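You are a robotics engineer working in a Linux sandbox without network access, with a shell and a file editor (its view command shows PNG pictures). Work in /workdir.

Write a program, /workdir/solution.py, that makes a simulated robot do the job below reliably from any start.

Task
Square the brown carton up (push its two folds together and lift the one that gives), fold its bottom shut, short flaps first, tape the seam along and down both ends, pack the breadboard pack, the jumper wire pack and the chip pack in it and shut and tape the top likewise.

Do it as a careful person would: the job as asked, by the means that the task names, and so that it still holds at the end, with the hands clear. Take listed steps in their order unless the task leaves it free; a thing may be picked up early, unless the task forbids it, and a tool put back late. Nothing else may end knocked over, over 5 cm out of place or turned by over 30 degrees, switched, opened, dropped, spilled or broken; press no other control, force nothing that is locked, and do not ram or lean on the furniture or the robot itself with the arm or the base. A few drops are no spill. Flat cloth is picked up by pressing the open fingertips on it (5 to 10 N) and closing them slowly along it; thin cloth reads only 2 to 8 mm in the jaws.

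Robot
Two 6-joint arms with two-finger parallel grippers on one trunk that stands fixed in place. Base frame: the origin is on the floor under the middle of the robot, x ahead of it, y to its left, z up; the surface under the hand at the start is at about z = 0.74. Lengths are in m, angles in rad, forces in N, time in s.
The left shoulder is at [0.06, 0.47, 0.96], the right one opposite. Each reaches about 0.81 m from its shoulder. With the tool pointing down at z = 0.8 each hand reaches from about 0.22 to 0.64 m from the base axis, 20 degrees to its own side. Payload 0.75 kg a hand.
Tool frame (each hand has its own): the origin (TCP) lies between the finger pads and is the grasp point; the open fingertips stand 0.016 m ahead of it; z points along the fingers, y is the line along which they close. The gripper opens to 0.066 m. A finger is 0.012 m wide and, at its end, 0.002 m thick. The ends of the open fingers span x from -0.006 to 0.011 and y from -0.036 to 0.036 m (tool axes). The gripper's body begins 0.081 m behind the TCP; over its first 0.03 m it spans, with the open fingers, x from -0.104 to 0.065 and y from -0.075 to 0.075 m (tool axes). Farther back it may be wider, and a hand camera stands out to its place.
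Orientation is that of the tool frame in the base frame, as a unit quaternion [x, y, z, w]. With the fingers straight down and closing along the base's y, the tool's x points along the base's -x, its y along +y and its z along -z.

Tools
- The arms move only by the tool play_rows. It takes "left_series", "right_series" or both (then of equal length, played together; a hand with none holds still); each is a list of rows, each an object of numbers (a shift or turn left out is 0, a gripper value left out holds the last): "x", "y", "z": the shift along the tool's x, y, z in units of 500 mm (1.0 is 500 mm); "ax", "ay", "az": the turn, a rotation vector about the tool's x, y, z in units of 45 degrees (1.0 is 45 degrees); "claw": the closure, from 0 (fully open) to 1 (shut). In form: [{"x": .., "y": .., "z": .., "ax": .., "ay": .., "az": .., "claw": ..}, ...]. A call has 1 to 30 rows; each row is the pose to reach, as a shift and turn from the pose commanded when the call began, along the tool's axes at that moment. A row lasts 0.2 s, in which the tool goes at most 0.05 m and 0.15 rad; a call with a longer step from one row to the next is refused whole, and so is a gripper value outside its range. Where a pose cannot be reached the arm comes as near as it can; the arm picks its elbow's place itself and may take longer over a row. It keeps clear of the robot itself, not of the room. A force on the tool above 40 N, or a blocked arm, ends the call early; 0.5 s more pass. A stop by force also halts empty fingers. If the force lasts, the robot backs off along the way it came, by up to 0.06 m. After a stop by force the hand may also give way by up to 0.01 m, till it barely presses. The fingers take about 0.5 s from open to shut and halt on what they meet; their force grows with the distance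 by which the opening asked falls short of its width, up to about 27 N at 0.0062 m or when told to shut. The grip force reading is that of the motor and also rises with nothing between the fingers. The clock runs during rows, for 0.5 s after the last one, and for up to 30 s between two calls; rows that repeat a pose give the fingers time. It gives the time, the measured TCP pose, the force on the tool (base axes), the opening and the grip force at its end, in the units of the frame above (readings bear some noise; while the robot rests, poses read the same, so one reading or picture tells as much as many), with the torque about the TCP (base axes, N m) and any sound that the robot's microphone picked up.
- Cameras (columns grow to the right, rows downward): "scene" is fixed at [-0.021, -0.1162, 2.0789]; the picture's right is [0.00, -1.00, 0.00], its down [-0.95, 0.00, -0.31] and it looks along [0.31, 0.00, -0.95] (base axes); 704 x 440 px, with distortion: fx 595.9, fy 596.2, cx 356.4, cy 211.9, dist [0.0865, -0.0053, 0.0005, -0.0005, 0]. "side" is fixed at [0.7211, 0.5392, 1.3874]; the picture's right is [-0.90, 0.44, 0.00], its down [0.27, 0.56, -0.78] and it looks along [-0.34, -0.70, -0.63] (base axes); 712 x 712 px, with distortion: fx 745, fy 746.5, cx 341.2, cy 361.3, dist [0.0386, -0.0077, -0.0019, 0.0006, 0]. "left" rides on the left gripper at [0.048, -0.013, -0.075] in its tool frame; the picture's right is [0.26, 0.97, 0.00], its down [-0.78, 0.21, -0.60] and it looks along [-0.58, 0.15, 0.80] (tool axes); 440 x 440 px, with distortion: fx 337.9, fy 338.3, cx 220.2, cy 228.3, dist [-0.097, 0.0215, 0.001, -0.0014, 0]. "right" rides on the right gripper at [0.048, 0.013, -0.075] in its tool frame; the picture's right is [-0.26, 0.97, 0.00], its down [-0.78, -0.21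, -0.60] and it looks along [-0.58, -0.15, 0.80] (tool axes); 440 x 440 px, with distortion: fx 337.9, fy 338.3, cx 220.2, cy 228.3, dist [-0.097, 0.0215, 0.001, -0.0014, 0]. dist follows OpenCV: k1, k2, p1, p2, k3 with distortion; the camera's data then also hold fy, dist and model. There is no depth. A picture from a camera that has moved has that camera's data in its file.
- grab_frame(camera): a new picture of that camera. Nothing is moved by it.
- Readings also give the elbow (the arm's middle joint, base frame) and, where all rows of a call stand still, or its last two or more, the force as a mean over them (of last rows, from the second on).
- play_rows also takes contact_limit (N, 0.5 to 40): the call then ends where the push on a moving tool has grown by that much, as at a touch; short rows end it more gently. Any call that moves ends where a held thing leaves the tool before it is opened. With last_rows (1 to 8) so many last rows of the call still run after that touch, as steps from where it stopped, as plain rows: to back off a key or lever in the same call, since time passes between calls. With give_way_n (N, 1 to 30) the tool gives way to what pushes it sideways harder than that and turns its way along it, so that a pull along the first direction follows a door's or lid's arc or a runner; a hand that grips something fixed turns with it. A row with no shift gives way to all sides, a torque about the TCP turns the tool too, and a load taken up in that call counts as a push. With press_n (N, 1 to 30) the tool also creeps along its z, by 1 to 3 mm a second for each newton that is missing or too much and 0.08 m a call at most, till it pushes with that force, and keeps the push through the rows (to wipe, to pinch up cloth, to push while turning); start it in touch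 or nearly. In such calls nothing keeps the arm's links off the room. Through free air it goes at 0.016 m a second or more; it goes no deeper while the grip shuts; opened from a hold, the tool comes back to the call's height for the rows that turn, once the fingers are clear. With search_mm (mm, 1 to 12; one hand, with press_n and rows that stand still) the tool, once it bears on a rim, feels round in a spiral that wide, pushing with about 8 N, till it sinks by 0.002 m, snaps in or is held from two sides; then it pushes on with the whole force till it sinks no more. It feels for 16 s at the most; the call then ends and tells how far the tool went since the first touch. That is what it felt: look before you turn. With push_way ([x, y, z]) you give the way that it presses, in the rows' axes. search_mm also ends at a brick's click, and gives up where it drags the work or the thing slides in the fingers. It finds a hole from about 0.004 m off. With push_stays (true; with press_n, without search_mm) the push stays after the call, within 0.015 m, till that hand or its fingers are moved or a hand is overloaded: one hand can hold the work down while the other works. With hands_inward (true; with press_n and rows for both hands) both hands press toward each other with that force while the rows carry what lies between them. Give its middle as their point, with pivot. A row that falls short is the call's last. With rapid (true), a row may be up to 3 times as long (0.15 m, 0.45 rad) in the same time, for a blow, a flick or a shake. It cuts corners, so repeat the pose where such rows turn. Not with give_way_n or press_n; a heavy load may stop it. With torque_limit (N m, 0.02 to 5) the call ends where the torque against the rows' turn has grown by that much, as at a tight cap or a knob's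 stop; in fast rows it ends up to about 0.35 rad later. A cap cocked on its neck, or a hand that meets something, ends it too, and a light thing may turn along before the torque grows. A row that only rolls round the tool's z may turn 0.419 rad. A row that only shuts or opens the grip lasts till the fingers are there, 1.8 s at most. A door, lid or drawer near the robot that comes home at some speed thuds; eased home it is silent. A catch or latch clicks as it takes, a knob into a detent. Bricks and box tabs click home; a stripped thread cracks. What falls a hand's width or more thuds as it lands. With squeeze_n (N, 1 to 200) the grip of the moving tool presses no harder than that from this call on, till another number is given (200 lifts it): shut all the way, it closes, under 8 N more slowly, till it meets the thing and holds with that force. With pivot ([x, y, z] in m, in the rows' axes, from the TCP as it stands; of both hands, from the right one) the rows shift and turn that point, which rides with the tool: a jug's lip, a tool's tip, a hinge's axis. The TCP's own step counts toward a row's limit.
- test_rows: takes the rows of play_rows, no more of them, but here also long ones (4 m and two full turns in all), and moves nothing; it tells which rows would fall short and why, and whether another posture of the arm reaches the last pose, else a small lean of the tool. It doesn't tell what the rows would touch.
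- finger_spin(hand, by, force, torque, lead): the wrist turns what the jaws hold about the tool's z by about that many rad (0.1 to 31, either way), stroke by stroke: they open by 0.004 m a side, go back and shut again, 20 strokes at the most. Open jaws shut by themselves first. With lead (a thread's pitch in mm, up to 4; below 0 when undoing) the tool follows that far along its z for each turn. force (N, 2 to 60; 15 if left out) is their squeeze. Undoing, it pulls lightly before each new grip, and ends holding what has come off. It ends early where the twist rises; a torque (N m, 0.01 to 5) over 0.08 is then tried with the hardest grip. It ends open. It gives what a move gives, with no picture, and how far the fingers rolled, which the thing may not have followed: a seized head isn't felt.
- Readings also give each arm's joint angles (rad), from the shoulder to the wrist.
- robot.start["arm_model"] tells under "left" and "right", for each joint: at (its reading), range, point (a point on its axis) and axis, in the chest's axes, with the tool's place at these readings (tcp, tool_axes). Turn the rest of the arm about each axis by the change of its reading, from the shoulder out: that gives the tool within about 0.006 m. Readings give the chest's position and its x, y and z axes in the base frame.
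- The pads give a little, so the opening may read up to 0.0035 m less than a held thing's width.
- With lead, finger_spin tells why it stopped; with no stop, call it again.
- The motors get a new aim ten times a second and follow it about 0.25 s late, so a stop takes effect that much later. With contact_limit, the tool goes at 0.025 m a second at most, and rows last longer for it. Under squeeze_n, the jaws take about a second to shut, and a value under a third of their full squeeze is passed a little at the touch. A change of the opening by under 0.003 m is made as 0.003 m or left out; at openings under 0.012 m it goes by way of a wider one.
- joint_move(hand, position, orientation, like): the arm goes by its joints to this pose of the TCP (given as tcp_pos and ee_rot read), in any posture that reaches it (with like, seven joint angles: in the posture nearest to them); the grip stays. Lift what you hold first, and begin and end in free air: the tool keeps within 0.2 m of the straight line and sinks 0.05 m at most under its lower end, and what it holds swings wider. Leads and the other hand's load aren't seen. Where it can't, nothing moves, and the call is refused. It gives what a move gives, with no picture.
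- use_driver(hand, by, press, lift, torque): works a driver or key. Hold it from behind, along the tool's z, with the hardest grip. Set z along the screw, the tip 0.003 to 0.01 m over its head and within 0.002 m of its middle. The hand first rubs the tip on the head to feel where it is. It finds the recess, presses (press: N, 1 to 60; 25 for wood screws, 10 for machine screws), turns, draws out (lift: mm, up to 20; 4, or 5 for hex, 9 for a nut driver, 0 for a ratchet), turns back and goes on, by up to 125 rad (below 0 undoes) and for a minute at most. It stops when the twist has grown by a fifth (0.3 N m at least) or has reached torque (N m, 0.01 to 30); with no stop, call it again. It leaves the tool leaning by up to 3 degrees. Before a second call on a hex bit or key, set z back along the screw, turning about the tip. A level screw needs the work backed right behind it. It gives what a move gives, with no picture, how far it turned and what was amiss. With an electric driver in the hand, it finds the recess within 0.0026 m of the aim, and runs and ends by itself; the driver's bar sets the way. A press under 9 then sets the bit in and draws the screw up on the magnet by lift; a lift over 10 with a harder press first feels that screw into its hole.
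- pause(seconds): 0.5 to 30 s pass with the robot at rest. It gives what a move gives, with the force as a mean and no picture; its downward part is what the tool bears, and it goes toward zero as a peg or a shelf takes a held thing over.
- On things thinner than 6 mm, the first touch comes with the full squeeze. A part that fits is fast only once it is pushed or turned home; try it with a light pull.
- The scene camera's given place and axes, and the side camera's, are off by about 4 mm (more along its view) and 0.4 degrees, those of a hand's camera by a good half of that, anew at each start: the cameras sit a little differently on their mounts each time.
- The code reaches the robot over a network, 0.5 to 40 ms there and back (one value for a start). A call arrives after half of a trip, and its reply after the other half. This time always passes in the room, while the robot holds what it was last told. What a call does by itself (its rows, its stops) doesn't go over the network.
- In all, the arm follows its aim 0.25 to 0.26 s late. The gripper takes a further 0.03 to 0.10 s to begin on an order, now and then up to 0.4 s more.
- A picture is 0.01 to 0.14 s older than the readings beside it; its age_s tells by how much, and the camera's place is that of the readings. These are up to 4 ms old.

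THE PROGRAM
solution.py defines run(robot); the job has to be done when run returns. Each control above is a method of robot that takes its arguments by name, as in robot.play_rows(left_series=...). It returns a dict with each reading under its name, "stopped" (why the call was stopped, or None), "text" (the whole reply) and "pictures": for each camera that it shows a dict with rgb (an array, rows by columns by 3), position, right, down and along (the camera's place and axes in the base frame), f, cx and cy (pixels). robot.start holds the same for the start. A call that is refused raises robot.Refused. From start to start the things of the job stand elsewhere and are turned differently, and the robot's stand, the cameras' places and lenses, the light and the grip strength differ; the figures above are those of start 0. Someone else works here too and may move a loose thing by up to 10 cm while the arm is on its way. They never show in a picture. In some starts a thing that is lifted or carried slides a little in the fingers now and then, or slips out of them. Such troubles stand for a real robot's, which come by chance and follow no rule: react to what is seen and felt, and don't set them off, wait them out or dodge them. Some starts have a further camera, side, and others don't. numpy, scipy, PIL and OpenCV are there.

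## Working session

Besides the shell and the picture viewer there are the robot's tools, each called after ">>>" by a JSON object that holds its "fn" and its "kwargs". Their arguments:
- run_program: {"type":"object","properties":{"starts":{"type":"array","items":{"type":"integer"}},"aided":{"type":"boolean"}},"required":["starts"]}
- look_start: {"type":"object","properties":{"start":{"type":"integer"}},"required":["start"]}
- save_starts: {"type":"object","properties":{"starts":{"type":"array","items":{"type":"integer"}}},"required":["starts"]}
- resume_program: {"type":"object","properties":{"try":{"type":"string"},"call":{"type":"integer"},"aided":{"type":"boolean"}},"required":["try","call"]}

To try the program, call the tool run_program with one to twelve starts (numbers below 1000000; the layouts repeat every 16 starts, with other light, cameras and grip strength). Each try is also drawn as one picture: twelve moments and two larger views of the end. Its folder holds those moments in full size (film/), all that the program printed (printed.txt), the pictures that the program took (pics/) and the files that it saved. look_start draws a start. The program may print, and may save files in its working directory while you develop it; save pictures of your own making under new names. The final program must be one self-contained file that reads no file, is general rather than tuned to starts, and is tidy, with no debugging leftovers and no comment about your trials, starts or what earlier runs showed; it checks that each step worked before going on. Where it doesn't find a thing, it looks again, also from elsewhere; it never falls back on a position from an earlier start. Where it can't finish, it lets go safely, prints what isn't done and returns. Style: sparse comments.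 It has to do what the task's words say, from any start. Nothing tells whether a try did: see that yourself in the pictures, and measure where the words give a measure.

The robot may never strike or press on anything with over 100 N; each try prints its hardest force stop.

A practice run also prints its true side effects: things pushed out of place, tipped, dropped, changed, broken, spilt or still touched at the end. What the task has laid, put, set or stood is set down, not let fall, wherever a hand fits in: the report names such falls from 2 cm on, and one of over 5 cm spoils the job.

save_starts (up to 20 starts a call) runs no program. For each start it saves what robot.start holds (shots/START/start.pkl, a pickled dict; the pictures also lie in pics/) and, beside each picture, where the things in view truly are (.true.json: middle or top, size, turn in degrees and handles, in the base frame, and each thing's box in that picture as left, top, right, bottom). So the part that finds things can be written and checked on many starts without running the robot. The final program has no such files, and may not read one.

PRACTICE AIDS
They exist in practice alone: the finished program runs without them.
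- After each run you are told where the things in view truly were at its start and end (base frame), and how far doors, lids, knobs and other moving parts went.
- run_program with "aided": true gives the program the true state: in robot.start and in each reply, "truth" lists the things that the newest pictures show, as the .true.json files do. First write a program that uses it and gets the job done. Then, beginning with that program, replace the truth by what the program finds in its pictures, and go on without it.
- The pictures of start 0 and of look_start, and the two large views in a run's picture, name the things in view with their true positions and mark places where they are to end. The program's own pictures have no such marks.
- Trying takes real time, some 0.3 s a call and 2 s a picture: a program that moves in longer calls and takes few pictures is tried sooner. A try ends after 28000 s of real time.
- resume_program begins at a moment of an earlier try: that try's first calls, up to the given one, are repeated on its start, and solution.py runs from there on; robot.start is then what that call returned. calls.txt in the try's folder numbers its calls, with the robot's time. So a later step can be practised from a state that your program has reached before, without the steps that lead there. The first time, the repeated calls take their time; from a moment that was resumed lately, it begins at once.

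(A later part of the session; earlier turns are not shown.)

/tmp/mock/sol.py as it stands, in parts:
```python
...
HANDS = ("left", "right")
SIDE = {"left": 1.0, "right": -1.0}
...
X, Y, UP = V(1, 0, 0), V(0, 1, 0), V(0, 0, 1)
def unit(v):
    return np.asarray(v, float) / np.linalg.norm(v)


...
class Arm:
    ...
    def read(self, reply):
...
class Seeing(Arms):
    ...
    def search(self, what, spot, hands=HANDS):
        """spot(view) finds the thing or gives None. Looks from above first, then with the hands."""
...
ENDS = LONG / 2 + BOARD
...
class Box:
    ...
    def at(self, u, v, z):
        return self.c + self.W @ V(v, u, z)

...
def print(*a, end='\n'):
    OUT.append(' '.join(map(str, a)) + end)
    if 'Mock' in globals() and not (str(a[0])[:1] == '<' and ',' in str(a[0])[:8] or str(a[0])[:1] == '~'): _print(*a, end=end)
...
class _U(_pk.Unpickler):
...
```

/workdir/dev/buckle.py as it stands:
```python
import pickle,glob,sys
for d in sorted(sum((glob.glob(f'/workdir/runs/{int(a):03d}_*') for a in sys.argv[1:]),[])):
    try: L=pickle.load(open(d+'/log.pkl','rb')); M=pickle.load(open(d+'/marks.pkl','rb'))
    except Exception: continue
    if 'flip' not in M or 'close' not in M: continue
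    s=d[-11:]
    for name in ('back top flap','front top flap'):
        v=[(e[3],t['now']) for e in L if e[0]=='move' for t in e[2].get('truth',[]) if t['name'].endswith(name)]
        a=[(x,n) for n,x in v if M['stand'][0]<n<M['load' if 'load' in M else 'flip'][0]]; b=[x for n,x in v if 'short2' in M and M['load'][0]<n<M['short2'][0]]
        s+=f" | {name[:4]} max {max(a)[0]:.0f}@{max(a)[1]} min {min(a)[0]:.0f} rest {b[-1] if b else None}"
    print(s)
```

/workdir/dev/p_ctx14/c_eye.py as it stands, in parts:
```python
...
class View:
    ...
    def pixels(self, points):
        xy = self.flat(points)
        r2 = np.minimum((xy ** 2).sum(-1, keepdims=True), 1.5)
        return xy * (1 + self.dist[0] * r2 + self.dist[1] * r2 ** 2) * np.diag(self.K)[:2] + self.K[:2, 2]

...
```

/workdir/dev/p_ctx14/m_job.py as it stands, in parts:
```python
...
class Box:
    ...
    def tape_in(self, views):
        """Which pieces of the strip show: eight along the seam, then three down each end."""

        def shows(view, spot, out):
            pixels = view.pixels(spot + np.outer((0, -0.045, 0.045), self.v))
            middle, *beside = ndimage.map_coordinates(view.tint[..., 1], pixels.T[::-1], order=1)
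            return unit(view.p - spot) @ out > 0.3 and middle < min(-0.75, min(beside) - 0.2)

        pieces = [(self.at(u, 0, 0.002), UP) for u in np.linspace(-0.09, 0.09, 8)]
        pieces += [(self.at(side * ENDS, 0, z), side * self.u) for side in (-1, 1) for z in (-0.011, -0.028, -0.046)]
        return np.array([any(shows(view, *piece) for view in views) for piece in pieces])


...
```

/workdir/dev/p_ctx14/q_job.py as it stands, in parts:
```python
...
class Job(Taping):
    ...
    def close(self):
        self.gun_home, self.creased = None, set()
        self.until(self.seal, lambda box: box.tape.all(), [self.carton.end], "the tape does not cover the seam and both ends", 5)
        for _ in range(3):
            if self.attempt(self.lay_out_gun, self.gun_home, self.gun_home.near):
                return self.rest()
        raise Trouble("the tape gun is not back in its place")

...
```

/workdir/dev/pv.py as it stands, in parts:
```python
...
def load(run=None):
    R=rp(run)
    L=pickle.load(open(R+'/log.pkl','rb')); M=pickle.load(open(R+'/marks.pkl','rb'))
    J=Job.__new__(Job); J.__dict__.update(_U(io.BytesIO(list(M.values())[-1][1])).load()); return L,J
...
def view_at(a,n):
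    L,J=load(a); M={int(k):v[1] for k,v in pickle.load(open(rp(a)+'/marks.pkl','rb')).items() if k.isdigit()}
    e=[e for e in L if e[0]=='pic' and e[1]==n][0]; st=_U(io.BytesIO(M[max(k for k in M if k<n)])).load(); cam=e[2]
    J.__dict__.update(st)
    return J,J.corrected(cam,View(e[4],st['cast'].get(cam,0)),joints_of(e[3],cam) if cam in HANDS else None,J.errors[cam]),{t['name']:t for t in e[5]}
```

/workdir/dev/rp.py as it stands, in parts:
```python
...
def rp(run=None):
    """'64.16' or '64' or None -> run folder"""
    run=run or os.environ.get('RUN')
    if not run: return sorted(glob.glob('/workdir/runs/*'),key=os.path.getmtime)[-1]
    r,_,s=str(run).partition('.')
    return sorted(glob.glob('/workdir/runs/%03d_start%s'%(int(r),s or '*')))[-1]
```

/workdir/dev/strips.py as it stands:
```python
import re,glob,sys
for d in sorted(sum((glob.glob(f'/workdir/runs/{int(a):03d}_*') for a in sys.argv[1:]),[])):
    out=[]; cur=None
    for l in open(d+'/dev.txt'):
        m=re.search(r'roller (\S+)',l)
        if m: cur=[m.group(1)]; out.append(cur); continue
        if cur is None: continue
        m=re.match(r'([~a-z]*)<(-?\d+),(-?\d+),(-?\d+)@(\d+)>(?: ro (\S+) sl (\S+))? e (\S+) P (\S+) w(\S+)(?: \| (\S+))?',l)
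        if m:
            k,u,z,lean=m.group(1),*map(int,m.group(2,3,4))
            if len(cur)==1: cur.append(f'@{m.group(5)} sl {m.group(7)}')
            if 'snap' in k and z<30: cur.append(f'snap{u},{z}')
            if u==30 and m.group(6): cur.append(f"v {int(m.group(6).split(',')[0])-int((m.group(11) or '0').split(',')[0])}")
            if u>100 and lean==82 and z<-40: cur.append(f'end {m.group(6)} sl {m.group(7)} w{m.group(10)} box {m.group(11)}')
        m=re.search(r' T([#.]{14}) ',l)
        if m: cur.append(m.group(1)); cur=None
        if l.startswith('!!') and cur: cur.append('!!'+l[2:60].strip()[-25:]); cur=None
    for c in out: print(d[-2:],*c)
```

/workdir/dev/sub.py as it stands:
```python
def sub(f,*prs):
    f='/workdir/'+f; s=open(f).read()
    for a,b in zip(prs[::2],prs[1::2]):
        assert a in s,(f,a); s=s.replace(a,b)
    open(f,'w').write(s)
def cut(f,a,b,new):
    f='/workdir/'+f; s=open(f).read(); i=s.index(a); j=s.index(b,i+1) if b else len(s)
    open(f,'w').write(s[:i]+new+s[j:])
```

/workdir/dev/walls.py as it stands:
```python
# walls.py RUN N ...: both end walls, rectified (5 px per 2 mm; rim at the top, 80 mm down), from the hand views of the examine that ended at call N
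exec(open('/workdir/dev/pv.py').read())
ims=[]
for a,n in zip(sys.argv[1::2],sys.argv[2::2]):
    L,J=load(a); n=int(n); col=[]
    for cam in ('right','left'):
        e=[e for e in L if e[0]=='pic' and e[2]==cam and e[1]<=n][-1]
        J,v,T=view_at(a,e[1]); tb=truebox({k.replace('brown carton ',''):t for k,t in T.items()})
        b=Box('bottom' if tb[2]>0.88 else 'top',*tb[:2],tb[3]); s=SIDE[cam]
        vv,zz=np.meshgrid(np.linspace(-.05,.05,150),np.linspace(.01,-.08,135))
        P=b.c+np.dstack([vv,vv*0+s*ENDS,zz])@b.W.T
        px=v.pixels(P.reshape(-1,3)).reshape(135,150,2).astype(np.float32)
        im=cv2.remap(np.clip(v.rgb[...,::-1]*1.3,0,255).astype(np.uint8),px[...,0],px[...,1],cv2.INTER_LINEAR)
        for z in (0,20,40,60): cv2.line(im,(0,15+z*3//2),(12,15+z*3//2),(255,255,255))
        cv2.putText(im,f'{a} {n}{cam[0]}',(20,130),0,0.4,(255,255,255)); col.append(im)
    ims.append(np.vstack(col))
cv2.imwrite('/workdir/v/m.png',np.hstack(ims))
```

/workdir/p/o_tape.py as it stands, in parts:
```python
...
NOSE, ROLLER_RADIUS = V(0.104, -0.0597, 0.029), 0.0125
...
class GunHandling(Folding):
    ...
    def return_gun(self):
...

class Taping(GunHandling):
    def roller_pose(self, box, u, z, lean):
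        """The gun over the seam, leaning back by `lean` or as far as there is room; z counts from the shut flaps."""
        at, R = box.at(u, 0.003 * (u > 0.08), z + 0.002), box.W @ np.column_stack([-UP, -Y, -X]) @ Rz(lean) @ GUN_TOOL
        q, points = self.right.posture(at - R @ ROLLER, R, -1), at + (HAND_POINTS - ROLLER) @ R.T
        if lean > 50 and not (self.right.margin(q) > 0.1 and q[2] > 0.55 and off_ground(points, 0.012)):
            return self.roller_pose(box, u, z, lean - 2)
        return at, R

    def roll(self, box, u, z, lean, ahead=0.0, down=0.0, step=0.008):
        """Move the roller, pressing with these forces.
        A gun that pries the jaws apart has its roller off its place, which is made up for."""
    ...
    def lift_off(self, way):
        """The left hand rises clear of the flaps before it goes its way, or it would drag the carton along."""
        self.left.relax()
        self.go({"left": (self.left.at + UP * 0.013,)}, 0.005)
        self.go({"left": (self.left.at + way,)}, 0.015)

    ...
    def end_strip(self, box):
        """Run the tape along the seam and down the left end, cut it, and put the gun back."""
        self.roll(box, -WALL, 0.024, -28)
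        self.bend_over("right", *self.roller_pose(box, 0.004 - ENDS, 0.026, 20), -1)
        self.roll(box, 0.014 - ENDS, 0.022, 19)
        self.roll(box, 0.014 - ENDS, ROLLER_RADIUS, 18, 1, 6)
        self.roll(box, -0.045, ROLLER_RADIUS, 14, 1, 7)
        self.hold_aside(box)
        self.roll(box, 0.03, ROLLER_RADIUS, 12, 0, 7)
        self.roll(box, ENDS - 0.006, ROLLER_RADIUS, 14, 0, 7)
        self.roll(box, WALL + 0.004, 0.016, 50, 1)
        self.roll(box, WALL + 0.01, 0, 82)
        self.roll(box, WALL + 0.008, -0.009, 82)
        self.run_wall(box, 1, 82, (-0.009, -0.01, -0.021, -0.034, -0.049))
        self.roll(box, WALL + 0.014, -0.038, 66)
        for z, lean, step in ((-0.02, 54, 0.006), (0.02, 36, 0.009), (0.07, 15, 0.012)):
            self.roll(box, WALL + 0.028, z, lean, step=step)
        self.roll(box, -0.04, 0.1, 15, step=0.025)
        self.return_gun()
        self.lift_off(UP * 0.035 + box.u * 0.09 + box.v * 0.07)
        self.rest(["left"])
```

```bash
cd /workdir; python3 dev/strips.py 87 | cut -c1-160; grep -h "^\[top\].*T########" runs/087_start43/dev.txt | cut -c1-130;  awk '/roller /{n++} n==3' runs/087_start43/dev.txt | sed -e 's/ sl [^ ]*//' | cut -c1-90 | head -28
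```

```text
43 4,0,-3 @272 sl -1,1,-1 v -1 end -10,114,-56 sl 1,-1,-1 w18 box -5,-2,-1 ##############
43 1,0,1 @568 sl -1,-1,-0 v -10 end -46,117,-61 sl 4,-14,-4 w27 box -3,-0,0 !!in row 3 (right hand): th
43 1,-0,2 @644 sl 0,-1,-1 v -8 end -25,119,-58 sl 2,-6,-2 w22 box -5,3,0 ############.#
43 1,0,1 @720 sl -1,-1,-0 v -8 end -30,119,-57 sl 3,-9,-3 w24 box -5,1,0 ############.#
43 2,-0,2 @797 sl -1,-1,-1 v -9 end -36,117,-57 sl 4,-11,-3 w26 box -4,-2,0 ############.#
43 2,-0,1 @874 sl -1,-1,-1 v -7 end -24,118,-56 sl 0,-5,-2 w18 box -4,-0,0 ############.#
44 0,0,-0 @319 sl -1,1,-1 v -2 end -6,113,-55 sl 1,-2,-2 w20 box -2,-3,-1 ##############
44 0,0,0 @643 sl 0,0,-1 v -2 snap110,-49 end -5,117,-57 sl 3,-3,-7 w36 box -0,-0,0 snap144,20 !!in row 29 (right hand): t
47 0,0,0 @286 sl 1,1,-1 v -1 end -6,108,-52 sl 0,-2,-1 w17 box -5,-7,-1 ##############
47 0,0,0 @581 sl -1,-1,-0 v -11 end -17,117,-57 sl 1,-6,-2 w20 box -0,-0,0 ##############
48 0,0,0 @286 sl -0,-1,-0 v 3 end -6,117,-52 sl 1,-2,-2 w20 box -7,1,-1 ##############
48 0,0,0 @587 sl -0,-0,-0 v -4 snap110,-49 end -4,116,-53 sl 1,-1,-3 w23 box -3,-0,0 ##############
49 0,0,0 @298 sl -0,-0,-1 v 1 end -7,115,-55 sl 3,-4,-6 w32 box -6,-1,-1 ##############
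49 -1,-0,1 @586 sl -1,-1,-1 v -6 end -20,119,-52 sl 6,-10,-6 w34 box -2,0,0 ##############
50 0,0,0 @278 sl 1,0,-1 v 3 end -6,111,-56 sl 1,-3,-2 w20 box -3,-6,-1 ##############
50 0,0,0 @573 sl -0,0,-0 v -7 snap112,-49 end -8,116,-58 sl 1,-4,-3 w22 box 1,-2,0 ##############
[top] 340,-142 y38 s90 90,90,90,90 T###########..# err 3,2,-0 <@620> bbf=90 btf=90 ftf=90 ltf=90 lw=88 rtf=90 | 391,-97,792 y-52 t
[top] 339,-141 y37 s90 90,90,90,90 T############.# err 4,1,0 <@699> bbf=90 btf=89 ftf=90 ltf=90 lw=88 rtf=90 | 390,-96,792 y-53 t9
[top] 338,-139 y37 s90 90,90,90,90 T############.# err 4,1,-1 <@775> bbf=90 btf=89 ftf=90 ltf=90 lw=88 rtf=90 | 389,-94,792 y-52 t
[top] 339,-141 y38 s91 90,90,90,90 T############.# err 4,2,-0 <@852> bbf=90 btf=89 ftf=90 ltf=90 lw=88 rtf=90 | 390,-96,792 y-52 t
[top] 339,-140 y38 s91 90,90,90,90 T############.# err 4,1,-0 <@929> bbf=90 btf=89 ftf=90 ltf=90 lw=88 rtf=90 | 390,-95,792 y-52 t
roller 1,-0,2
<-141,-47,-52@644> ro -0,-132,-33 e 5,6,13 P -0,-0,2 w18 | -4,1,0 38
<-124,-47,-52@645> ro -6,-118,-46 e -0,3,1 P -2,3,6 w18 | -4,1,0 38
~<-120,-47,-52@646> ro -8,-115,-46 e 0,4,2 P -2,8,6 w18 | -4,1,0 38
<-117,-46,-52@647> ro -8,-115,-46 e 1,2,2 P -2,9,6 w18 | -5,3,0 37
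<-115,-34,-52@648> ro -11,-114,-42 e -1,0,-5 P -2,7,7 w18 | -5,3,0 37
~<-114,-20,-52@649> ro -12,-114,-22 e -1,0,0 P 0,6,7 w18 | -5,3,0 37
~<-114,-6,-52@650> ro -10,-114,-8 e 1,0,1 P -1,5,6 w18 | -5,3,0 37
<-116,24,-28@651> ro -8,-114,20 e 2,2,-1 P -2,3,4 w18 | -5,3,0 37
<-90,22,19@653> ro -11,-93,17 e 1,-2,-2 P -2,-1,2 w18 | -5,3,0 37
~<-90,12,18@654> ro -11,-87,13 e 3,2,2 P 2,1,-6 w18 | -5,3,0 37
~<-45,12,14@655> ro -14,-48,13 e 1,-4,2 P 2,2,-7 w18 | -5,3,0 37
~~<30,12,12@661> ro -13,19,13 e 3,-10,3 P 1,2,-9 w18 | -5,3,0 37
~~<98,12,14@662> ro -10,94,13 e 3,-4,3 P 2,3,-8 w18 | -5,3,0 37
<120,16,50@663> ro -20,129,9 e -6,9,-5 P 2,4,4 w18 | -5,3,0 37
<126,0,82@664> ro -12,124,-0 e 1,-3,3 P 2,6,3 w18 | -5,3,0 37
<124,-9,82@665> ro -13,121,-16 e -0,-4,-4 P -4,-6,6 w18 | -5,3,0 37
~<120,-9,82@666> ro -17,118,-12 e -1,-3,0 P -4,-11,7 w18 | -5,3,0 37
<117,-10,82@667> ro -17,119,-16 e 0,-1,0 P -3,-13,6 w18 | -5,3,0 37
<116,-21,82@668> ro -20,119,-25 e -3,-0,3 P -3,-11,6 w18 | -5,3,0 37
<116,-34,82@669> ro -20,119,-41 e -1,-1,-0 P -2,-12,7 w18 | -5,3,0 37
<115,-49,82@670> ro -25,119,-58 e -1,-2,-1 P -2,-11,6 w22 | -5,3,0 37
<130,-38,66@671> ro -18,138,-40 e 2,1,3 P 3,4,4 w21 | -5,3,0 37
<144,-20,54@672> ro -20,150,-31 e 2,-2,-7 P -2,-6,6 w21 | -5,3,0 37
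<144,20,36@673> ro -22,158,15 e -0,3,-3 P -3,-4,5 w21 | -5,3,0 37
snap<144,70,15@674> ro -14,156,71 e 1,4,2 P -3,-4,4 w20 | -5,3,0 37
<-40,100,15@675> ro -14,-31,104 e 1,1,4 P -3,-2,3 w20 | -5,3,0 37
    90,90,90,90:1831 90,90,90,90:1831 90,90,90,90:1831 16,80,29,80:1924 n718 0.84
```

```bash
cd /workdir && cat > dev/lat.py <<'E'
# lateral (v) and height error of the true roller against the true box along each strip
import re,glob,sys
for d in sorted(sum((glob.glob(f'/workdir/runs/{int(a):03d}_*') for a in sys.argv[1:]),[])):
    cur=None; st='b'; out=[]; cal=''
    for l in open(d+'/dev.txt'):
        if l.startswith('== close2'): st='T'
        if l.startswith('cal'): cal=l.split()[2]
        if 'roller ' in l: cur={'st':st}; out.append(cur); continue
        if cur is None: continue
        m=re.match(r'([~a-z]*)<(-?\d+),(-?\d+),(-?\d+)@(\d+)> ro (\S+) sl (\S+) e (\S+) P (\S+) w(\S+) \| (\S+)',l)
        if m:
            u,z,lean=map(int,m.group(2,3,4)); ro=list(map(int,m.group(6).split(','))); b=list(map(int,m.group(11).split(',')))
            key=None
            if lean==-52 and z==-20: key='sw'
            if u==30: key='top'
            if lean==82 and z in(-9,-10) and u<122: key='l0'
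            if lean==82 and z in(-20,-21): key='l1'
            if lean==82 and z in(-32,-34): key='l2'
            if lean==82 and z<-40: key='l3'
            if key: cur[key]=f"{ro[0]-b[0]:3d}/{ro[2]-z:3d}/w{m.group(10)}"; cur['b']=b[0]
        m=re.search(r' T([#.]{14}) ',l)
        if m: cur['T']=m.group(1)[8:]; cur=None
    for c in out:
        if 'l3' in c: print(d[-2:],c['st'],f"b{c['b']:3d}",*[c.get(k,'-') for k in ('sw','top','l0','l1','l2','l3','T')],cal)
E
python3 dev/lat.py 87; python3 dev/lat.py 85 | awk '!s[$1 $2]++'
```

```text
43 b b -5   2/ -6/w17  -1/  0/w17  -4/-15/w18  -3/ -6/w18  -4/ -6/w18  -5/ -7/w18 ###### -0,0,-0,-0,2,4
43 T b -3  -3/ -6/w18 -10/  1/w20 -27/ -8/w17 -32/ -9/w18 -38/-12/w22 -43/-12/w27 ###..# -0,0,-0,-0,2,4
43 T b -5  -7/ -2/w18  -8/  1/w18 -12/ -6/w18 -15/ -4/w18 -15/ -7/w18 -20/ -9/w22 ####.# -0,0,-0,-0,2,4
43 T b -5  -6/ -6/w18  -8/  1/w18 -16/ -7/w18 -20/ -7/w18 -24/ -8/w22 -25/ -8/w24 ####.# -0,0,-0,-0,2,4
43 T b -4  -4/ -5/w18  -9/  2/w18 -18/ -9/w20 -24/ -3/w20 -28/ -7/w22 -32/ -8/w26 ####.# -0,0,-0,-0,2,4
43 T b -4  -3/ -8/w17  -7/  2/w17 -15/ -8/w18 -16/ -3/w18 -18/ -7/w18 -20/ -7/w18 ####.# -0,0,-0,-0,2,4
44 b b -2  -1/-11/w24  -2/  0/w20  -5/-10/w20  -5/ -7/w20  -5/ -4/w20  -4/ -6/w20 ###### -2,-0,0,5,-0,-2
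44 T b  0   3/ -4/w24  -2/  0/w20  -3/ -5/w20  -5/ -5/w24  -6/ -6/w28  -5/ -8/w36 ###### -2,-0,0,5,-0,-2
47 b b -5  -4/ -5/w17  -1/  0/w17   0/ -6/w17   1/  2/w20   0/  4/w17  -1/ -3/w17 ###### -0,-0,-0,0,-1,3
47 T b  0 -12/ -7/w20 -11/  1/w17 -11/ -3/w20 -12/ -1/w20 -15/ -4/w20 -17/ -8/w20 ###### -0,-0,-0,0,-1,3
48 b b -7   1/  0/w20   3/  0/w17   0/ -8/w20   0/ -1/w20   2/  5/w20   1/ -3/w20 ###### 0,-0,0,-1,-1,-1
48 T b -3  -5/ -2/w20  -4/  0/w17   0/ -2/w20  -1/ -2/w20  -1/ -3/w20  -1/ -4/w23 ###### 0,-0,0,-1,-1,-1
49 b b -6  -6/ -4/w22   1/  0/w18  -4/-21/w27   0/ -6/w29  -2/ -6/w30  -1/ -6/w32 ###### -0,-0,-0,1,1,0
49 T b -2  -6/-11/w27  -6/  1/w19 -12/-10/w26 -16/ -6/w29 -18/ -7/w34 -18/ -3/w34 ###### -0,-0,-0,1,1,0
50 b b -3   0/ -5/w19   3/  0/w19  -2/-13/w20  -3/ -3/w20  -3/ -3/w20  -3/ -7/w20 ###### 0,-0,-0,0,2,-3
50 T b  1  -7/ -7/w20  -7/  1/w19  -6/ -2/w19  -8/ -4/w19  -8/ -7/w20  -9/ -9/w22 ###### 0,-0,-0,0,2,-3
37 b b -6  -1/ -2/w16  -1/  0/w16  -1/ -9/w16  -1/  3/w16  -1/  0/w16  -3/ -3/w16 ..##.. -0,-0,-0,0,1,-2
37 T b -3  -2/  0/w16  -5/  1/w16  -3/ -5/w16  -3/ -2/w16  -1/ -6/w16  -5/ -4/w16 ..#### -0,-0,-0,0,1,-2
38 b b  4  -5/  0/w18  -3/  0/w18  -2/ -8/w18  -3/  8/w18  -5/ -1/w18  -1/  6/w18 ..##.. 0,-1,0,-0,1,4
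38 T b  2  -1/ -4/w18  -5/  0/w18  -2/ -2/w18  -4/ -5/w18  -2/ -5/w18  -3/ -3/w18 ..#### 0,-1,0,-0,1,4
39 b b -1  -5/  1/w18  -5/  0/w18  -1/ -6/w18  -1/  5/w18  -2/  3/w18  -3/  4/w18 ..##.. 0,-0,0,-1,-1,-0
40 b b -3  -7/ -3/w18  -7/  0/w18   0/  2/w18  -1/  1/w18  -1/ -5/w18  -2/ -2/w18 ####.. 1,0,-1,-2,1,-0
41 b b -3  -6/  0/w21  -7/  0/w18  -8/ -4/w21  -5/ -2/w21  -6/ -2/w21  -5/  6/w21 ..##.. 0,0,-0,-2,-1,3
42 b b -4  -5/ -4/w18   1/  0/w18   6/  1/w18   7/  5/w18   6/  4/w18   4/ -2/w18 ####.. 1,-0,0,-4,1,2
42 T b  1  -1/  0/w18  -6/  0/w18  -1/ -2/w18  -1/  0/w18  -2/ -1/w18  -2/ -1/w18 ..##.# 1,-0,0,-4,1,2
```

```bash
cd /workdir && a=""; for s in 44 47 48 49 50; do n=$(grep "^\[top\].*T########" runs/087_start$s/dev.txt | tail -1 | sed 's/.*<@\([0-9]*\)>.*/\1/'); a="$a 87.$s $n"; done; for s in 33 36 45; do n=$(grep "^\[top\].*T########" runs/083_start$s/dev.txt | tail -1 | sed 's/.*<@\([0-9]*\)>.*/\1/'); [ -n "$n" ] && a="$a 83.$s $n"; done; echo $a; python3 dev/walls.py $a
```

```text
87.44 694 87.47 631 87.48 637 87.49 636 87.50 623 83.33 642 83.36 681 83.45 759
```

View /workdir/v/m.png

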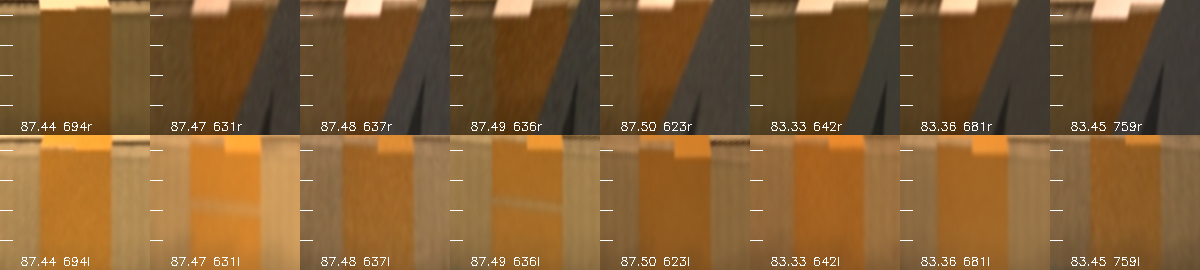

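```bash
cd /workdir && grep -n "def around" -A22 p/d_look.py; cat > dev/t1.py <<'E'
exec(open('/workdir/dev/pv.py').read())
for a,n in [('87.44',694),('87.47',631),('87.48',637),('87.49',636),('87.50',623),('83.33',642),('85.42',847)]:
    L,J=load(a)
    M=pickle.load(open(rp(a)+'/marks.pkl','rb')); k=min(int(k) for k in M if k.isdigit() and int(k)>n); b=_U(io.BytesIO(M[str(k)][1])).load()['carton']
    for cam in ('right','left'):
        e=[e for e in L if e[0]=='pic' and e[2]==cam and e[1]<=n][-1]
        J,v,T=view_at(a,e[1]); s=SIDE[cam]
        zs=np.arange(-0.006,-0.056,-0.002)
        g=lambda dv: np.array([ndimage.map_coordinates(v.tint[...,1],v.pixels(np.array([b.at(s*ENDS,x,z) for x in dv])).T[::-1],order=1).mean() for z in zs])
        print(a,cam[0],' '.join(f'{-x*10:2.0f}' for x in g((-.006,-.003,0,.003,.006))),'|',*[f'{-np.median(g((x,)))*10:.1f}' for x in (-.045,.045)])
E
python3 dev/t1.py; grep -n "tint" p/c_eye.py | head
```

```text
74:    def around(self, middle, u, hands=HANDS, apart=0.03):
75-        """Views of the carton from its ends and from above."""
76-        goals = {}
77-        for h in hands:
78-            a, target = self.arm[h], middle + SIDE[h] * u * apart
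79-            poses = [a.fk(q) for q in self.vantages(h, target, (0.33,))]
80-            goals[h] = (*max(poses, key=lambda pose: -pose[1] @ SIGHT @ (SIDE[h] * u + UP), default=(REST[h], DOWN)), 0)
81-            a.use(np.zeros(3))
82-        self.swing(goals, hold=2)
83-        views = [self.look(h) for h in hands]
84-        self.rest(hands)
85-        return views + [self.look()]
86-
87-    def unmoved(self, carton):
88-        """A last look before the hands touch the carton."""
89-        view = self.look()
90-        gaps = np.abs(misfit([view], sightings([view], carton.model(), 0.11), carton.model()))
91-        if (gaps > 4).sum() > 30 + 0.25 * len(gaps):
92-            raise Trouble("the carton has been moved")
93-
94-    def search(self, what, spot, hands=HANDS):
95-        """spot(view) finds the thing or gives None. Looks from above first, then with the hands."""
96-        found = spot(self.look())
87.44 r 12 12 12 12 12 12 12 12 12 12 12 12 12 12 12 12 12 12 12 12 12 12 12 12 12 | 6.4 6.5
87.44 l 11 11 11 11 11 11 11 11 11 11 11 11 11 11 11 11 11 11 11 11 11 11 11 11 11 | 5.0 5.0
87.47 r 13 12 12 12 12 12 13 13 12 13 13 13 13 12 12 12 12 12 12 12 12 12 12 12 13 | 6.9 1.9
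87.47 l 11 11 11 11 11 11 11 11 11 11 11 11 10 10  9  8  7  7  8  8  9 10 10 10 10 | 5.0 4.9
87.48 r 10 10 10 10 10 10 10 10 10 10 10 10 10 10 10 10 10 10 10  9  9  9  9 10 10 | 6.4 1.6
87.48 l 11 11 11 10 10 10 10 10 10 10 10 10 10 10 10 10 10 10 10 10 10 10 10 10 10 | 4.9 4.8
87.49 r 11 12 12 12 12 12 12 12 11 11 11 12 12 11 11 12 12 11 11 11 11 11 11 11 11 | 6.7 1.7
87.49 l 11 11 11 11 11 10 10 10 10 10 10 10 10  9  8  7  7  7  9  9 10 10 10 10 10 | 4.9 5.0
87.50 r 11 11 11 11 11 11 11 11 11 11 11 11 12 12 11 11 11 11 10 10  9  9  8  8  7 | 6.7 1.9
87.50 l 11 11 11 11 11 11 11 11 11 11 11 10 10 10 10 10 10 10 10 10 10 10 10 10 10 | 5.0 5.1
83.33 r 12 12 12 12 12 12 11 11 11 11 11 11 11 11 11 11 11 11 11 11 11 11 11 11 12 | 6.6 1.7
83.33 l 11 11 11 11 11 11 11 10 10 10 10 10 10 10 10 10 10 10 10 10 10 10 10 10 10 | 5.1 5.0
85.42 r 12 12 12 12 12 12 12 12 12 12 12 12 12 12 12 12 12 12 12 12 12 12 12 12 12 | 6.5 6.5
85.42 l 11 11 12 12 11 10  7  5  5  5  5  5  5  5  5  5  5  6  7  9 11 11 11 11 11 | 5.0 5.0
3:# Seeing: things are told by their tint (log red/green, log blue/green) and placed by their outline against the table
27:        self.tint = np.log(self.rgb[..., ::2] / self.rgb[..., 1:2]) - cast
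29:        more = np.median(self.tint[table], 0) - TINT["table"] if table.mean() > 0.08 else 0.0
30:        self.tint, self.cast = self.tint - more, cast + more
40:        mask = ndimage.binary_opening(((self.tint > low) & (self.tint < high)).all(-1), np.ones((2, 2)))
42:            # White labels have the bench's tint.
72:        level = (self.tint - TINT[ground]) @ way / (way @ way) - 0.5
104:        inside = np.zeros(self.tint.shape[:2], np.uint8)
```

```bash
cd /workdir && python3 - <<'E'
exec(open('dev/sub.py').read())
cut('p/m_job.py','        def shows(view, spot, out):','        return np.array([any(','''        def shows(view, spots, out):
            places = spots + self.v * np.add.outer((0, -0.045, 0.045), np.linspace(-0.006, 0.006, 5))[..., None, None]
            tint = ndimage.map_coordinates(view.tint[..., 1], view.pixels(places.reshape(-1, 3)).T[::-1], order=1)
            middle, *beside = tint.reshape(3, 5, -1).mean(1)
            return unit(view.p - spots[0]) @ out > 0.3 and middle.max() < min(-0.75, np.min(beside) - 0.2, 0.85 * middle.min())

        depths = [0.011], [0.028], np.arange(0.032, 0.047, 0.002)
        pieces = [([self.at(u, 0, 0.002)], UP) for u in np.linspace(-0.09, 0.09, 8)]
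        pieces += [([self.at(side * ENDS, 0, -z) for z in piece], side * self.u) for side in (-1, 1) for piece in depths]
''')
sub('p/o_tape.py','''        """The gun over the seam, leaning back by `lean` or as far as there is room; z counts from the shut flaps."""
        at, R = box.at(u, 0.003 * (u > 0.08), z + 0.002), box.W''','''        """The gun over the seam, leaning back by `lean` or as far as there is room; z counts from the shut flaps.
        It is aimed beside the seam by as much as it swerves under load."""
        swerve = {"bottom": 0.002, "top": 0.005}[box.end] * (1 + (u > 0.08) * (1 - z / 0.06)) + self.beside
        at, R = box.at(u, swerve, z + 0.002), box.W''',
'self.roll(box, 0.03, ROLLER_RADIUS, 12, 0, 7)','self.roll(box, 0.03, ROLLER_RADIUS, 12, 1, 7)','self.roll(box, ENDS - 0.006, ROLLER_RADIUS, 14, 0, 7)','self.roll(box, ENDS - 0.008, ROLLER_RADIUS, 14, 1, 7)',
'-0.034, -0.049))','-0.034, -0.047))',
'''class Taping(GunHandling):
''','''class Taping(GunHandling):
    beside = 0.0

''','''        self.return_gun()
        self.lift_off(UP * 0.035''','''        self.beside = 0.007 if self.beside <= 0 else -0.005
        self.return_gun()
        self.lift_off(UP * 0.035''','''cut it, and put the gun back."""''','''cut it, and put the gun back.
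        Should a further strip be needed, it will run a little beside this one."""''')
sub('p/q_job.py','self.gun_home, self.creased = None, set()','self.gun_home, self.creased, self.beside = None, set(), 0.0')
sub('p/o_tape.py','''    beside = 0.0

''','')
E
cat > dev/t1.py <<'E'
exec(open('/workdir/dev/pv.py').read())
import re
for a in ['87.44','87.47','87.48','87.49','87.50','87.43','83.33','83.36','83.45','85.42','85.37','85.38']:
  L,J=load(a); M=pickle.load(open(rp(a)+'/marks.pkl','rb'))
  for l in open(rp(a)+'/dev.txt'):
    m=re.search(r'^\[(\w+)\].* T(########......) .*<@(\d+)>',l)
    if not m: continue
    n=int(m.group(3)); ks=[int(k) for k in M if k.isdigit() and int(k)>n]
    b=_U(io.BytesIO(M[str(min(ks)) if ks else list(M)[-1]][1])).load()['carton']
    vs=[view_at(a,e[1])[1] for e in L if e[0]=='pic' and n-(9 if 1 else 4)<e[1]<=n and e[2] in HANDS]
    t=''.join('.#'[int(t)] for t in b.tape_in(vs))
    if t!=m.group(2): print(a,m.group(1),n,m.group(2),t,len(vs))
E
python3 dev/t1.py
```

```text
87.47 bottom 337 ############## ..############ 2
87.47 top 631 ############## #############. 2
87.48 bottom 337 ############## .############# 2
87.49 bottom 349 ############## .############# 2
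87.49 top 636 ############## #############. 2
87.50 top 623 ############## ##########.### 2
87.43 top 620 ###########..# ###########... 4
87.43 top 699 ############.# ############.. 4
87.43 top 775 ############.# ############.. 4
87.43 top 852 ############.# ############.. 4
87.43 top 929 ############.# ############.. 4
83.33 bottom 358 ############## .############# 2
83.36 top 681 ############## ##########.### 2
83.45 bottom 358 ############## .############# 2
83.45 top 673 ##########...# ##########.... 2
85.42 bottom 406 ############## .############# 2
85.42 top 699 ########..##.# ########...#.. 4
85.42 top 773 ########..##.# ########...#.. 4
85.42 top 847 ############.# ############.. 4
85.42 top 921 ############.# ############.. 4
85.42 top 997 ############.# ############.. 4
85.37 bottom 326 ########..##.. ########...#.. 4
85.37 top 772 ########..#### ########...### 4
85.37 top 850 ########..#### ########...### 4
85.38 bottom 340 ########..##.. ########...#.. 4
85.38 bottom 502 ########..#### ########...### 4
85.38 bottom 581 ########..#### ########...### 4
85.38 top 1022 ########..#### ########...##. 4
85.38 top 1093 ############## #############. 2
```

```bash
cd /workdir && grep -v "^[~a-z]*<-\?[0-9]*,-\?[0-9]*,\|^    \|^Trying" runs/083_start34/dev.txt | sed -n '/== close /,$p' | cut -c1-170 | head -40; python3 dev/buckle.py 83 85 87 | cut -c1-150; grep -n "def leaning" -A5 p/*.py; sed -n 196,262p p/m_job.py
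```

```text
== close 216
[bottom] 335,-141 y37 s95 42,87,-0,78 T.............. err -1,-0,0 <@247> bbf=90 btf=-4 ftf=6 lbf=91 lw=87 rbf=90 | 277,-181,861 y-53 t90 
!!@247 the long flaps are not held shut [('seal', 1746)]
[bottom] 322,-130 y38 s94 38,86,-1,83 T.............. err -1,-1,-1 <@260> bbf=52 lbf=85 lw=87 rbf=89 | 265,-171,861 y-51 t90 
STOP@275 stopped in row 6 (left hand): the arm was blocked; the commanded pose 
!!@275 a move was stopped: stopped in row 6 (left hand): the arm was blocked; [('seal', 1743), ('fold_long', 1386), ('crease_near', 1372)]
[bottom] 391,-112 y23 s92 53,83,23,84 T.............. err -0,-0,0 <@292> bbf=53 fbf=20 lbf=86 lw=88 rbf=88 | 324,-138,861 y-67 t90 
[bottom] 344,-131 y41 s90 90,90,90,90 T.............. err -3,1,0 <@317> bbf=90 btf=11 fbf=90 ftf=-6 lbf=90 lw=90 rbf=90 | 292,-179,861 y-49 t90 
<gun@320> ('448,-495', 'y10 s1') true 414,-511,769 y10 t0 err 0,-2
[bottom] 344,-121 y43 s91 90,90,91,90 T############## err -1,-1,-0 <@376> bbf=90 fbf=90 lbf=90 lw=90 rbf=90 | 292,-169,861 y-47 t90 
<gun@379> ('451,-498', 'y10 s1') true 417,-514,769 y10 t0 err -0,-2
== flip 380
[bottom] 361,-79 y0 s90 90,90,85,90 T############## err -1,1,0 <@401> bbf=90 fbf=90 lbf=90 lw=90 rbf=90 | 290,-79,861 y-90 t90 
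[top] 371,-79 y-0 s89 2,-1,4,5 T.............# err 1,3,-0 <@435> btf=4 lbf=90 lw=90 | 442,-81,792 y-90 t90 
== load 435
[top] 371,11 y-0 s89 1,1,5,4 T..........#..# err 0,1,-0 <@456> bbf=90 btf=4 lbf=90 lw=90 | 443,10,792 y-90 t90 
<pick@466> brea 379,562,810 180 -180,-22 ('30,1,5', 1)
[top] 375,9 y-2 s89 1,0,4,4 T..........#..# err 1,1,0 <@484> bbf=90 btf=4 lbf=90 lw=90 | 446,6,792 y-92 t90 
<pick@495> jump 374,475,813 0 -0,-17 ('22,1,6', 0)
[top] 375,9 y-2 s90 0,1,4,4 T..........#..# err 1,1,0 <@515> bbf=90 btf=4 lbf=90 lw=90 | 446,6,792 y-92 t90 
<pick@522> chip 374,390,812 180 -180,-17 ('19,1,8', 0)
[top] 375,9 y-2 s90 0,1,4,4 T..........#..# err 1,1,-0 <@542> bbf=90 btf=4 lbf=90 lw=90 | 446,6,792 y-92 t90 
== short2 543
STOP@550 stopped in row 2 (right hand): the force on the tool passed its limit 
!!@550 a move was stopped: stopped in row 2 (right hand): the force on the to [('fold_short', 1325)]
[top] 404,-46 y-6 s90 1,0,4,4 T..........#..# err 1,-0,0 <@565> btf=4 lbf=90 lw=90 | 475,-53,792 y-96 t90 
STOP@572 stopped in row 2 (right hand): the force on the tool passed its limit 
!!@572 a move was stopped: stopped in row 2 (right hand): the force on the to [('fold_short', 1325)]
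[top] 429,-106 y-11 s89 0,1,4,4 T..........#..# err 1,1,0 <@587> btf=4 lw=90 | 499,-120,792 y-101 t90 
STOP@595 stopped in row 2 (right hand): the force on the tool passed its limit 
!!@595 a move was stopped: stopped in row 2 (right hand): the force on the to [('fold_short', 1325)]
[top] 455,-147 y-20 s91 1,-3,4,4 T..........#..# err 1,1,-0 <@610> btf=4 rbf=90 rw=90 | 522,-173,792 y-110 t90 
!!@610 the left arm cannot reach [ 0.502 -0.021  0.967] [('fold_short', 1319), ('swing', 382)]
[top] 455,-148 y-20 s90 0,2,4,3 T..........#..# err 1,1,-0 <@621> btf=4 rbf=90 rw=90 | 522,-173,792 y-110 t90 
EXC Trouble('the short flaps do not stay down') [('<lambda>', 1885), ('fold', 1733), ('until', 1703)] call 621
083_start33 | back max 6@292 min -1 rest 0.0 | fron max 6@248 min -4 rest 0.0
083_start34 | back max 17@276 min -4 rest 4.5 | fron max 7@207 min -8 rest -0.9
083_start35 | back max 4@230 min -0 rest 0.5 | fron max 7@211 min -0 rest -0.8
083_start36 | back max 4@286 min -1 rest 0.4 | fron max 6@206 min -2 rest -0.2
083_start45 | back max 5@324 min -1 rest 0.5 | fron max 7@226 min -1 rest -0.1
083_start46 | back max 8@279 min -1 rest 0.7 | fron max 7@206 min -6 rest -0.5
085_start37 | back max 8@226 min -1 rest 0.9 | fron max 6@206 min -3 rest -0.3
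085_start38 | back max 4@296 min -1 rest 0.2 | fron max 7@220 min 0 rest 1.3
085_start42 | back max 7@291 min -1 rest 1.0 | fron max 7@211 min -6 rest -0.1
087_start43 | back max 4@283 min -1 rest 0.9 | fron max 6@205 min -2 rest -0.6
087_start44 | back max 3@213 min -1 rest 0.7 | fron max 7@217 min 0 rest -0.0
087_start47 | back max 8@263 min -1 rest 1.0 | fron max 6@217 min -5 rest -0.6
087_start48 | back max 8@297 min -1 rest 0.2 | fron max 6@220 min -6 rest -0.7
087_start49 | back max 7@309 min -1 rest 0.5 | fron max 7@227 min -6 rest -0.1
087_start50 | back max 7@289 min -1 rest 0.5 | fron max 7@207 min -6 rest -0.6
p/a_geo.py:77:def leaning(h, tilt):
p/a_geo.py-78-    """The hand points down and leans out to its own side."""
p/a_geo.py-79-    return Rx(-SIDE[h] * tilt) @ DOWN
p/a_geo.py-80-
p/a_geo.py-81-
p/a_geo.py-82-# Arm kinematics
        for a in self.arm.values():
            a.use(V(0, 0, 0.014))
        self.swing({h: (c + SIDE[h] * u * (ENDS + 0.06) + UP * 0.12, self.clasp_pose(h, W, roll, tilt), 0.25) for h in HANDS})
        self.unmoved(carton)
        self.steer({h: (c + SIDE[h] * u * (ENDS + 0.03),) for h in HANDS}, step=0.03)
        self.steer({h: (c + SIDE[h] * u * (ENDS + 0.012),) for h in HANDS})
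        self.steer({h: (c + SIDE[h] * u * ENDS,) for h in HANDS}, step=0.006)
        for force in (3, 5, 7):
            self.carry([(c, W, roll, tilt)], 0.006, force)

    def carry(self, way, step=0.02, force=7.0):
        """way: the poses of the point between the hands. The hands are aimed at the walls where they are."""
        L, R = self.left, self.right
        u, onward = unit(L.at - R.at), way[-1][1][:, 1]
        wide = (L.pos - R.pos) @ u / 2 - ENDS
        if wide < -0.006:
            raise Trouble("the carton is not between the hands")
        shift = np.clip((L.lead + R.lead + 0.7 * (L.at - L.pos + R.at - R.pos)) @ u / 2, -0.015, 0.015)
        for h, a in self.arm.items():
            a.lead, a.yields = a.lead - u * (a.lead @ u), False
            a.at, keep = a.at + u * ((a.pos - a.at) @ u), a.at
            a.trim()
            a.at, a.press = keep, -SIDE[h] * onward * force
            a.lead = rv(np.cross(u, onward)) @ (a.lead + u * (shift + SIDE[h] * wide))
        self.go({h: [(c + SIDE[h] * W[:, 1] * ENDS, self.clasp_pose(h, W, roll, tilt)) for c, W, roll, tilt in way] for h in HANDS}, step)

    def unclasp(self):
        u = unit(self.left.at - self.right.at)
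        for a in self.arm.values():
            a.relax()
        self.go({h: (a.at + SIDE[h] * u * 0.012,) for h, a in self.arm.items()}, 0.004)
        self.go({h: [(a.at + SIDE[h] * u * 0.025,), (a.at + SIDE[h] * u * 0.03 + UP * 0.12, rv(np.cross(UP, u) * -0.4 * SIDE[h]) @ a.R)] for h, a in self.arm.items()})
        self.rest()

    def stand(self, tube):
        """Take up the lying tube and stand it on its top flaps."""
        W, level, aside = tube.W, np.eye(3), 0.028
        grip = tube.c + W @ V(-aside, -(SHORT / 2 + aside) / tan(tube.shear), BOARD + SHORT / 2 + aside)
        high, down = V(*TURN_AT, 0.935), V(*TURN_AT, RIM["bottom"] - HIGH / 2 + aside)
        self.clasp(tube, grip, 90, 0)
        self.carry([(grip + UP * 0.03, W, 90, 0)])
        self.carry([(high, level, 90, 0)])
        for roll in range(105, 181, 15):
            self.carry([(high, level, roll, (90 - roll) / 7.5)], 0.012)
        self.carry([(down + UP * 0.01, level, 180, -12)], 0.01)
        self.carry([(down - UP * 0.002, level, 180, -12)], 0.005)
        self.unclasp()

    def slide(self, box, goal):
        """Shift and turn the standing carton on the table."""
        self.clasp(box, box.at(0, 0, -0.035), 0, 58)
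        for step in (box.toward(goal, part) for part in (0.25, 0.5, 0.75, 1)):
            self.carry([(step.at(0, 0, -0.034), step.W, 0, 58)], 0.012)
        self.unclasp()

    def flip(self, box):
        """Turn the carton over onto its taped bottom."""
        level, below = np.eye(3), 0.034
        grip, high = box.at(0, 0, -below), V(*TURN_AT, 0.915)
        down = V(*TURN_AT, RIM["top"] - HIGH + below)
        self.clasp(box, grip, 195, -15)
        self.carry([(grip + UP * 0.02, box.W, 195, -15)])
        self.carry([(high, level, 195, -15)])
        for roll in range(180, 14, -15):
            self.carry([(high, level, roll, (105 - roll) / 6)], 0.012)
        self.carry([(V(*TURN_AT, 0.84), level, 15, 20)], 0.012)
        self.carry([(down + UP * 0.01, level, 15, 30)], 0.01)
```

```bash
cd /workdir && cat > dev/t1.py <<'E'
import pickle,glob,sys,numpy as np
for d in sorted(glob.glob('/workdir/runs/08[357]_*')):
    L=[e for e in pickle.load(open(d+'/log.pkl','rb')) if e[0]=='move']
    for i,e in enumerate(L[:-5]):
        r=e[2]
        if r['left_width']<0.006 and r['right_width']<0.006 and L[i-1][2]['left_width']>0.05 and L[i-1][2]['right_width']<0.006:
            out=[]
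            for f in L[i:i+4]:
                T={''.join(w[0] for w in t['name'].replace('brown carton ','').split()):t.get('now') for t in f[2].get('truth',[])}
                top=(T.get('ftf') or 0)>50; k=('btf','ftf','ltf','rtf') if top else ('fbf','bbf','lbf','rbf')
                out.append('/'.join('-' if T.get(x) is None else f'{T[x]:.0f}' for x in k)+f" w{f[2]['left_width']*1e4:.0f}")
            print(d[-11:],e[3],'T' if top else 'b',T.get('lw'),' | '.join(out), 'STOP' if any(f[2]['stopped'] for f in L[i:i+4]) else '')
E
python3 dev/t1.py
```

```text
083_start33 275 b 88.4 -1/70/88/89 w22 | 21/70/88/89 w25 | 48/70/88/89 w25 | 69/69/89/89 w25 
083_start33 558 T 88.4 0/70/89/88 w22 | 21/70/89/88 w25 | 48/70/89/88 w25 | 67/70/89/89 w28 
083_start34 272 b 87.2 -4/75/88/89 w25 | 15/75/88/89 w29 | 38/74/88/89 w32 | 40/69/88/89 w43 STOP
083_start35 239 b 87.3 -1/70/87/89 w24 | 20/70/88/89 w27 | 47/70/88/89 w24 | 66/70/89/89 w27 
083_start35 521 T 88.4 -1/70/89/88 w24 | 20/70/89/88 w27 | 47/70/89/88 w24 | 66/70/89/89 w27 
083_start36 233 b 87.2 -1/70/87/89 w23 | 21/70/88/89 w27 | 48/70/88/89 w27 | 68/70/89/89 w27 
083_start36 597 T 87.4 -0/70/89/87 w23 | 21/70/89/88 w27 | 48/70/89/88 w27 | 67/70/89/89 w27 
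083_start45 274 b 87.2 1/68/87/89 w23 | 22/68/88/89 w26 | 49/68/89/89 w26 | 68/68/89/89 w26 
083_start45 590 T 87.7 1/69/89/87 w23 | 20/69/89/87 w26 | 48/69/89/88 w26 | 68/69/89/89 w26 
083_start46 233 b 87.2 -0/70/87/89 w24 | 21/70/88/89 w24 | 48/70/89/89 w24 | 69/70/89/89 w24 
083_start46 598 T 87.3 1/70/89/87 w24 | 21/70/89/88 w24 | 48/70/89/88 w24 | 68/70/89/89 w26 
085_start37 233 b 87.3 -1/70/87/89 w24 | 20/71/88/89 w26 | 48/70/89/89 w26 | 69/70/89/89 w24 
085_start37 603 T 87.6 0/69/89/87 w24 | 21/69/89/88 w24 | 47/69/89/88 w24 | 69/69/89/89 w24 
085_start38 247 b 87.3 0/69/87/89 w23 | 21/69/88/89 w23 | 48/69/88/89 w23 | 68/69/89/89 w23 
085_start38 870 T 87.7 1/70/89/87 w23 | 21/70/89/88 w23 | 48/70/89/88 w23 | 51/71/89/94 w35 STOP
085_start38 902 b 87.7 30/71/89/88 w0 | 89/89/90/90 w0 | 28/52/88/88 w0 | 89/89/90/90 w0 
085_start38 929 T 87.7 1/72/89/88 w23 | 23/72/89/88 w23 | 47/72/89/88 w23 | 52/76/89/88 w39 
085_start39 302 b 87.5 0/69/87/89 w24 | 21/70/88/89 w25 | 48/69/88/89 w25 | 69/69/89/89 w24 
085_start40 243 b 87.5 -1/70/87/89 w23 | 20/70/88/89 w26 | 47/70/88/89 w26 | 70/70/89/89 w26 
085_start41 236 b 87.4 -0/70/87/89 w24 | 19/70/88/89 w31 | 45/70/88/89 w31 | 67/70/89/89 w31 
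085_start42 238 b 87.3 -1/69/88/89 w22 | 20/69/87/89 w26 | 47/69/88/89 w26 | 70/69/89/89 w22 
085_start42 604 T 87.6 -1/70/89/88 w22 | 20/71/89/88 w26 | 48/71/89/88 w26 | 66/71/89/89 w30 
087_start43 232 b 87.3 2/70/87/89 w23 | 22/70/88/89 w25 | 49/70/89/89 w24 | 69/70/89/89 w25 
087_start43 527 T 87.5 2/70/89/88 w23 | 22/70/89/88 w25 | 50/70/89/88 w24 | 70/70/89/89 w25 
087_start44 244 b 89.0 1/69/88/88 w27 | 20/69/88/88 w27 | 47/69/88/88 w27 | 69/69/89/89 w27 
087_start44 581 T 89.2 1/69/88/88 w23 | 20/69/88/88 w27 | 47/69/88/88 w27 | 69/69/88/88 w27 
087_start47 244 b 87.2 5/70/87/89 w24 | 22/70/88/89 w24 | 48/70/89/89 w24 | 68/70/89/89 w24 
087_start47 540 T 87.5 1/70/89/87 w24 | 21/70/89/88 w24 | 48/70/89/88 w24 | 69/70/89/89 w24 
087_start48 247 b 88.5 3/70/88/89 w23 | 22/70/88/89 w26 | 48/70/88/89 w26 | 70/70/89/89 w23 
087_start48 544 T 87.5 1/70/89/87 w23 | 21/70/89/88 w26 | 49/70/89/88 w23 | 68/70/89/89 w26 
087_start49 255 b 87.3 1/70/87/89 w24 | 21/71/88/89 w26 | 46/71/88/89 w26 | 68/70/89/89 w26 
087_start49 546 T 87.3 1/71/89/88 w24 | 21/71/89/88 w26 | 48/71/89/88 w26 | 69/71/89/89 w26 
087_start50 234 b 87.3 2/70/87/89 w23 | 21/70/88/89 w25 | 48/70/88/89 w25 | 66/70/89/89 w27 
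087_start50 532 T 87.6 0/70/89/88 w25 | 20/70/89/88 w25 | 48/70/89/88 w25 | 68/70/89/89 w25 
```

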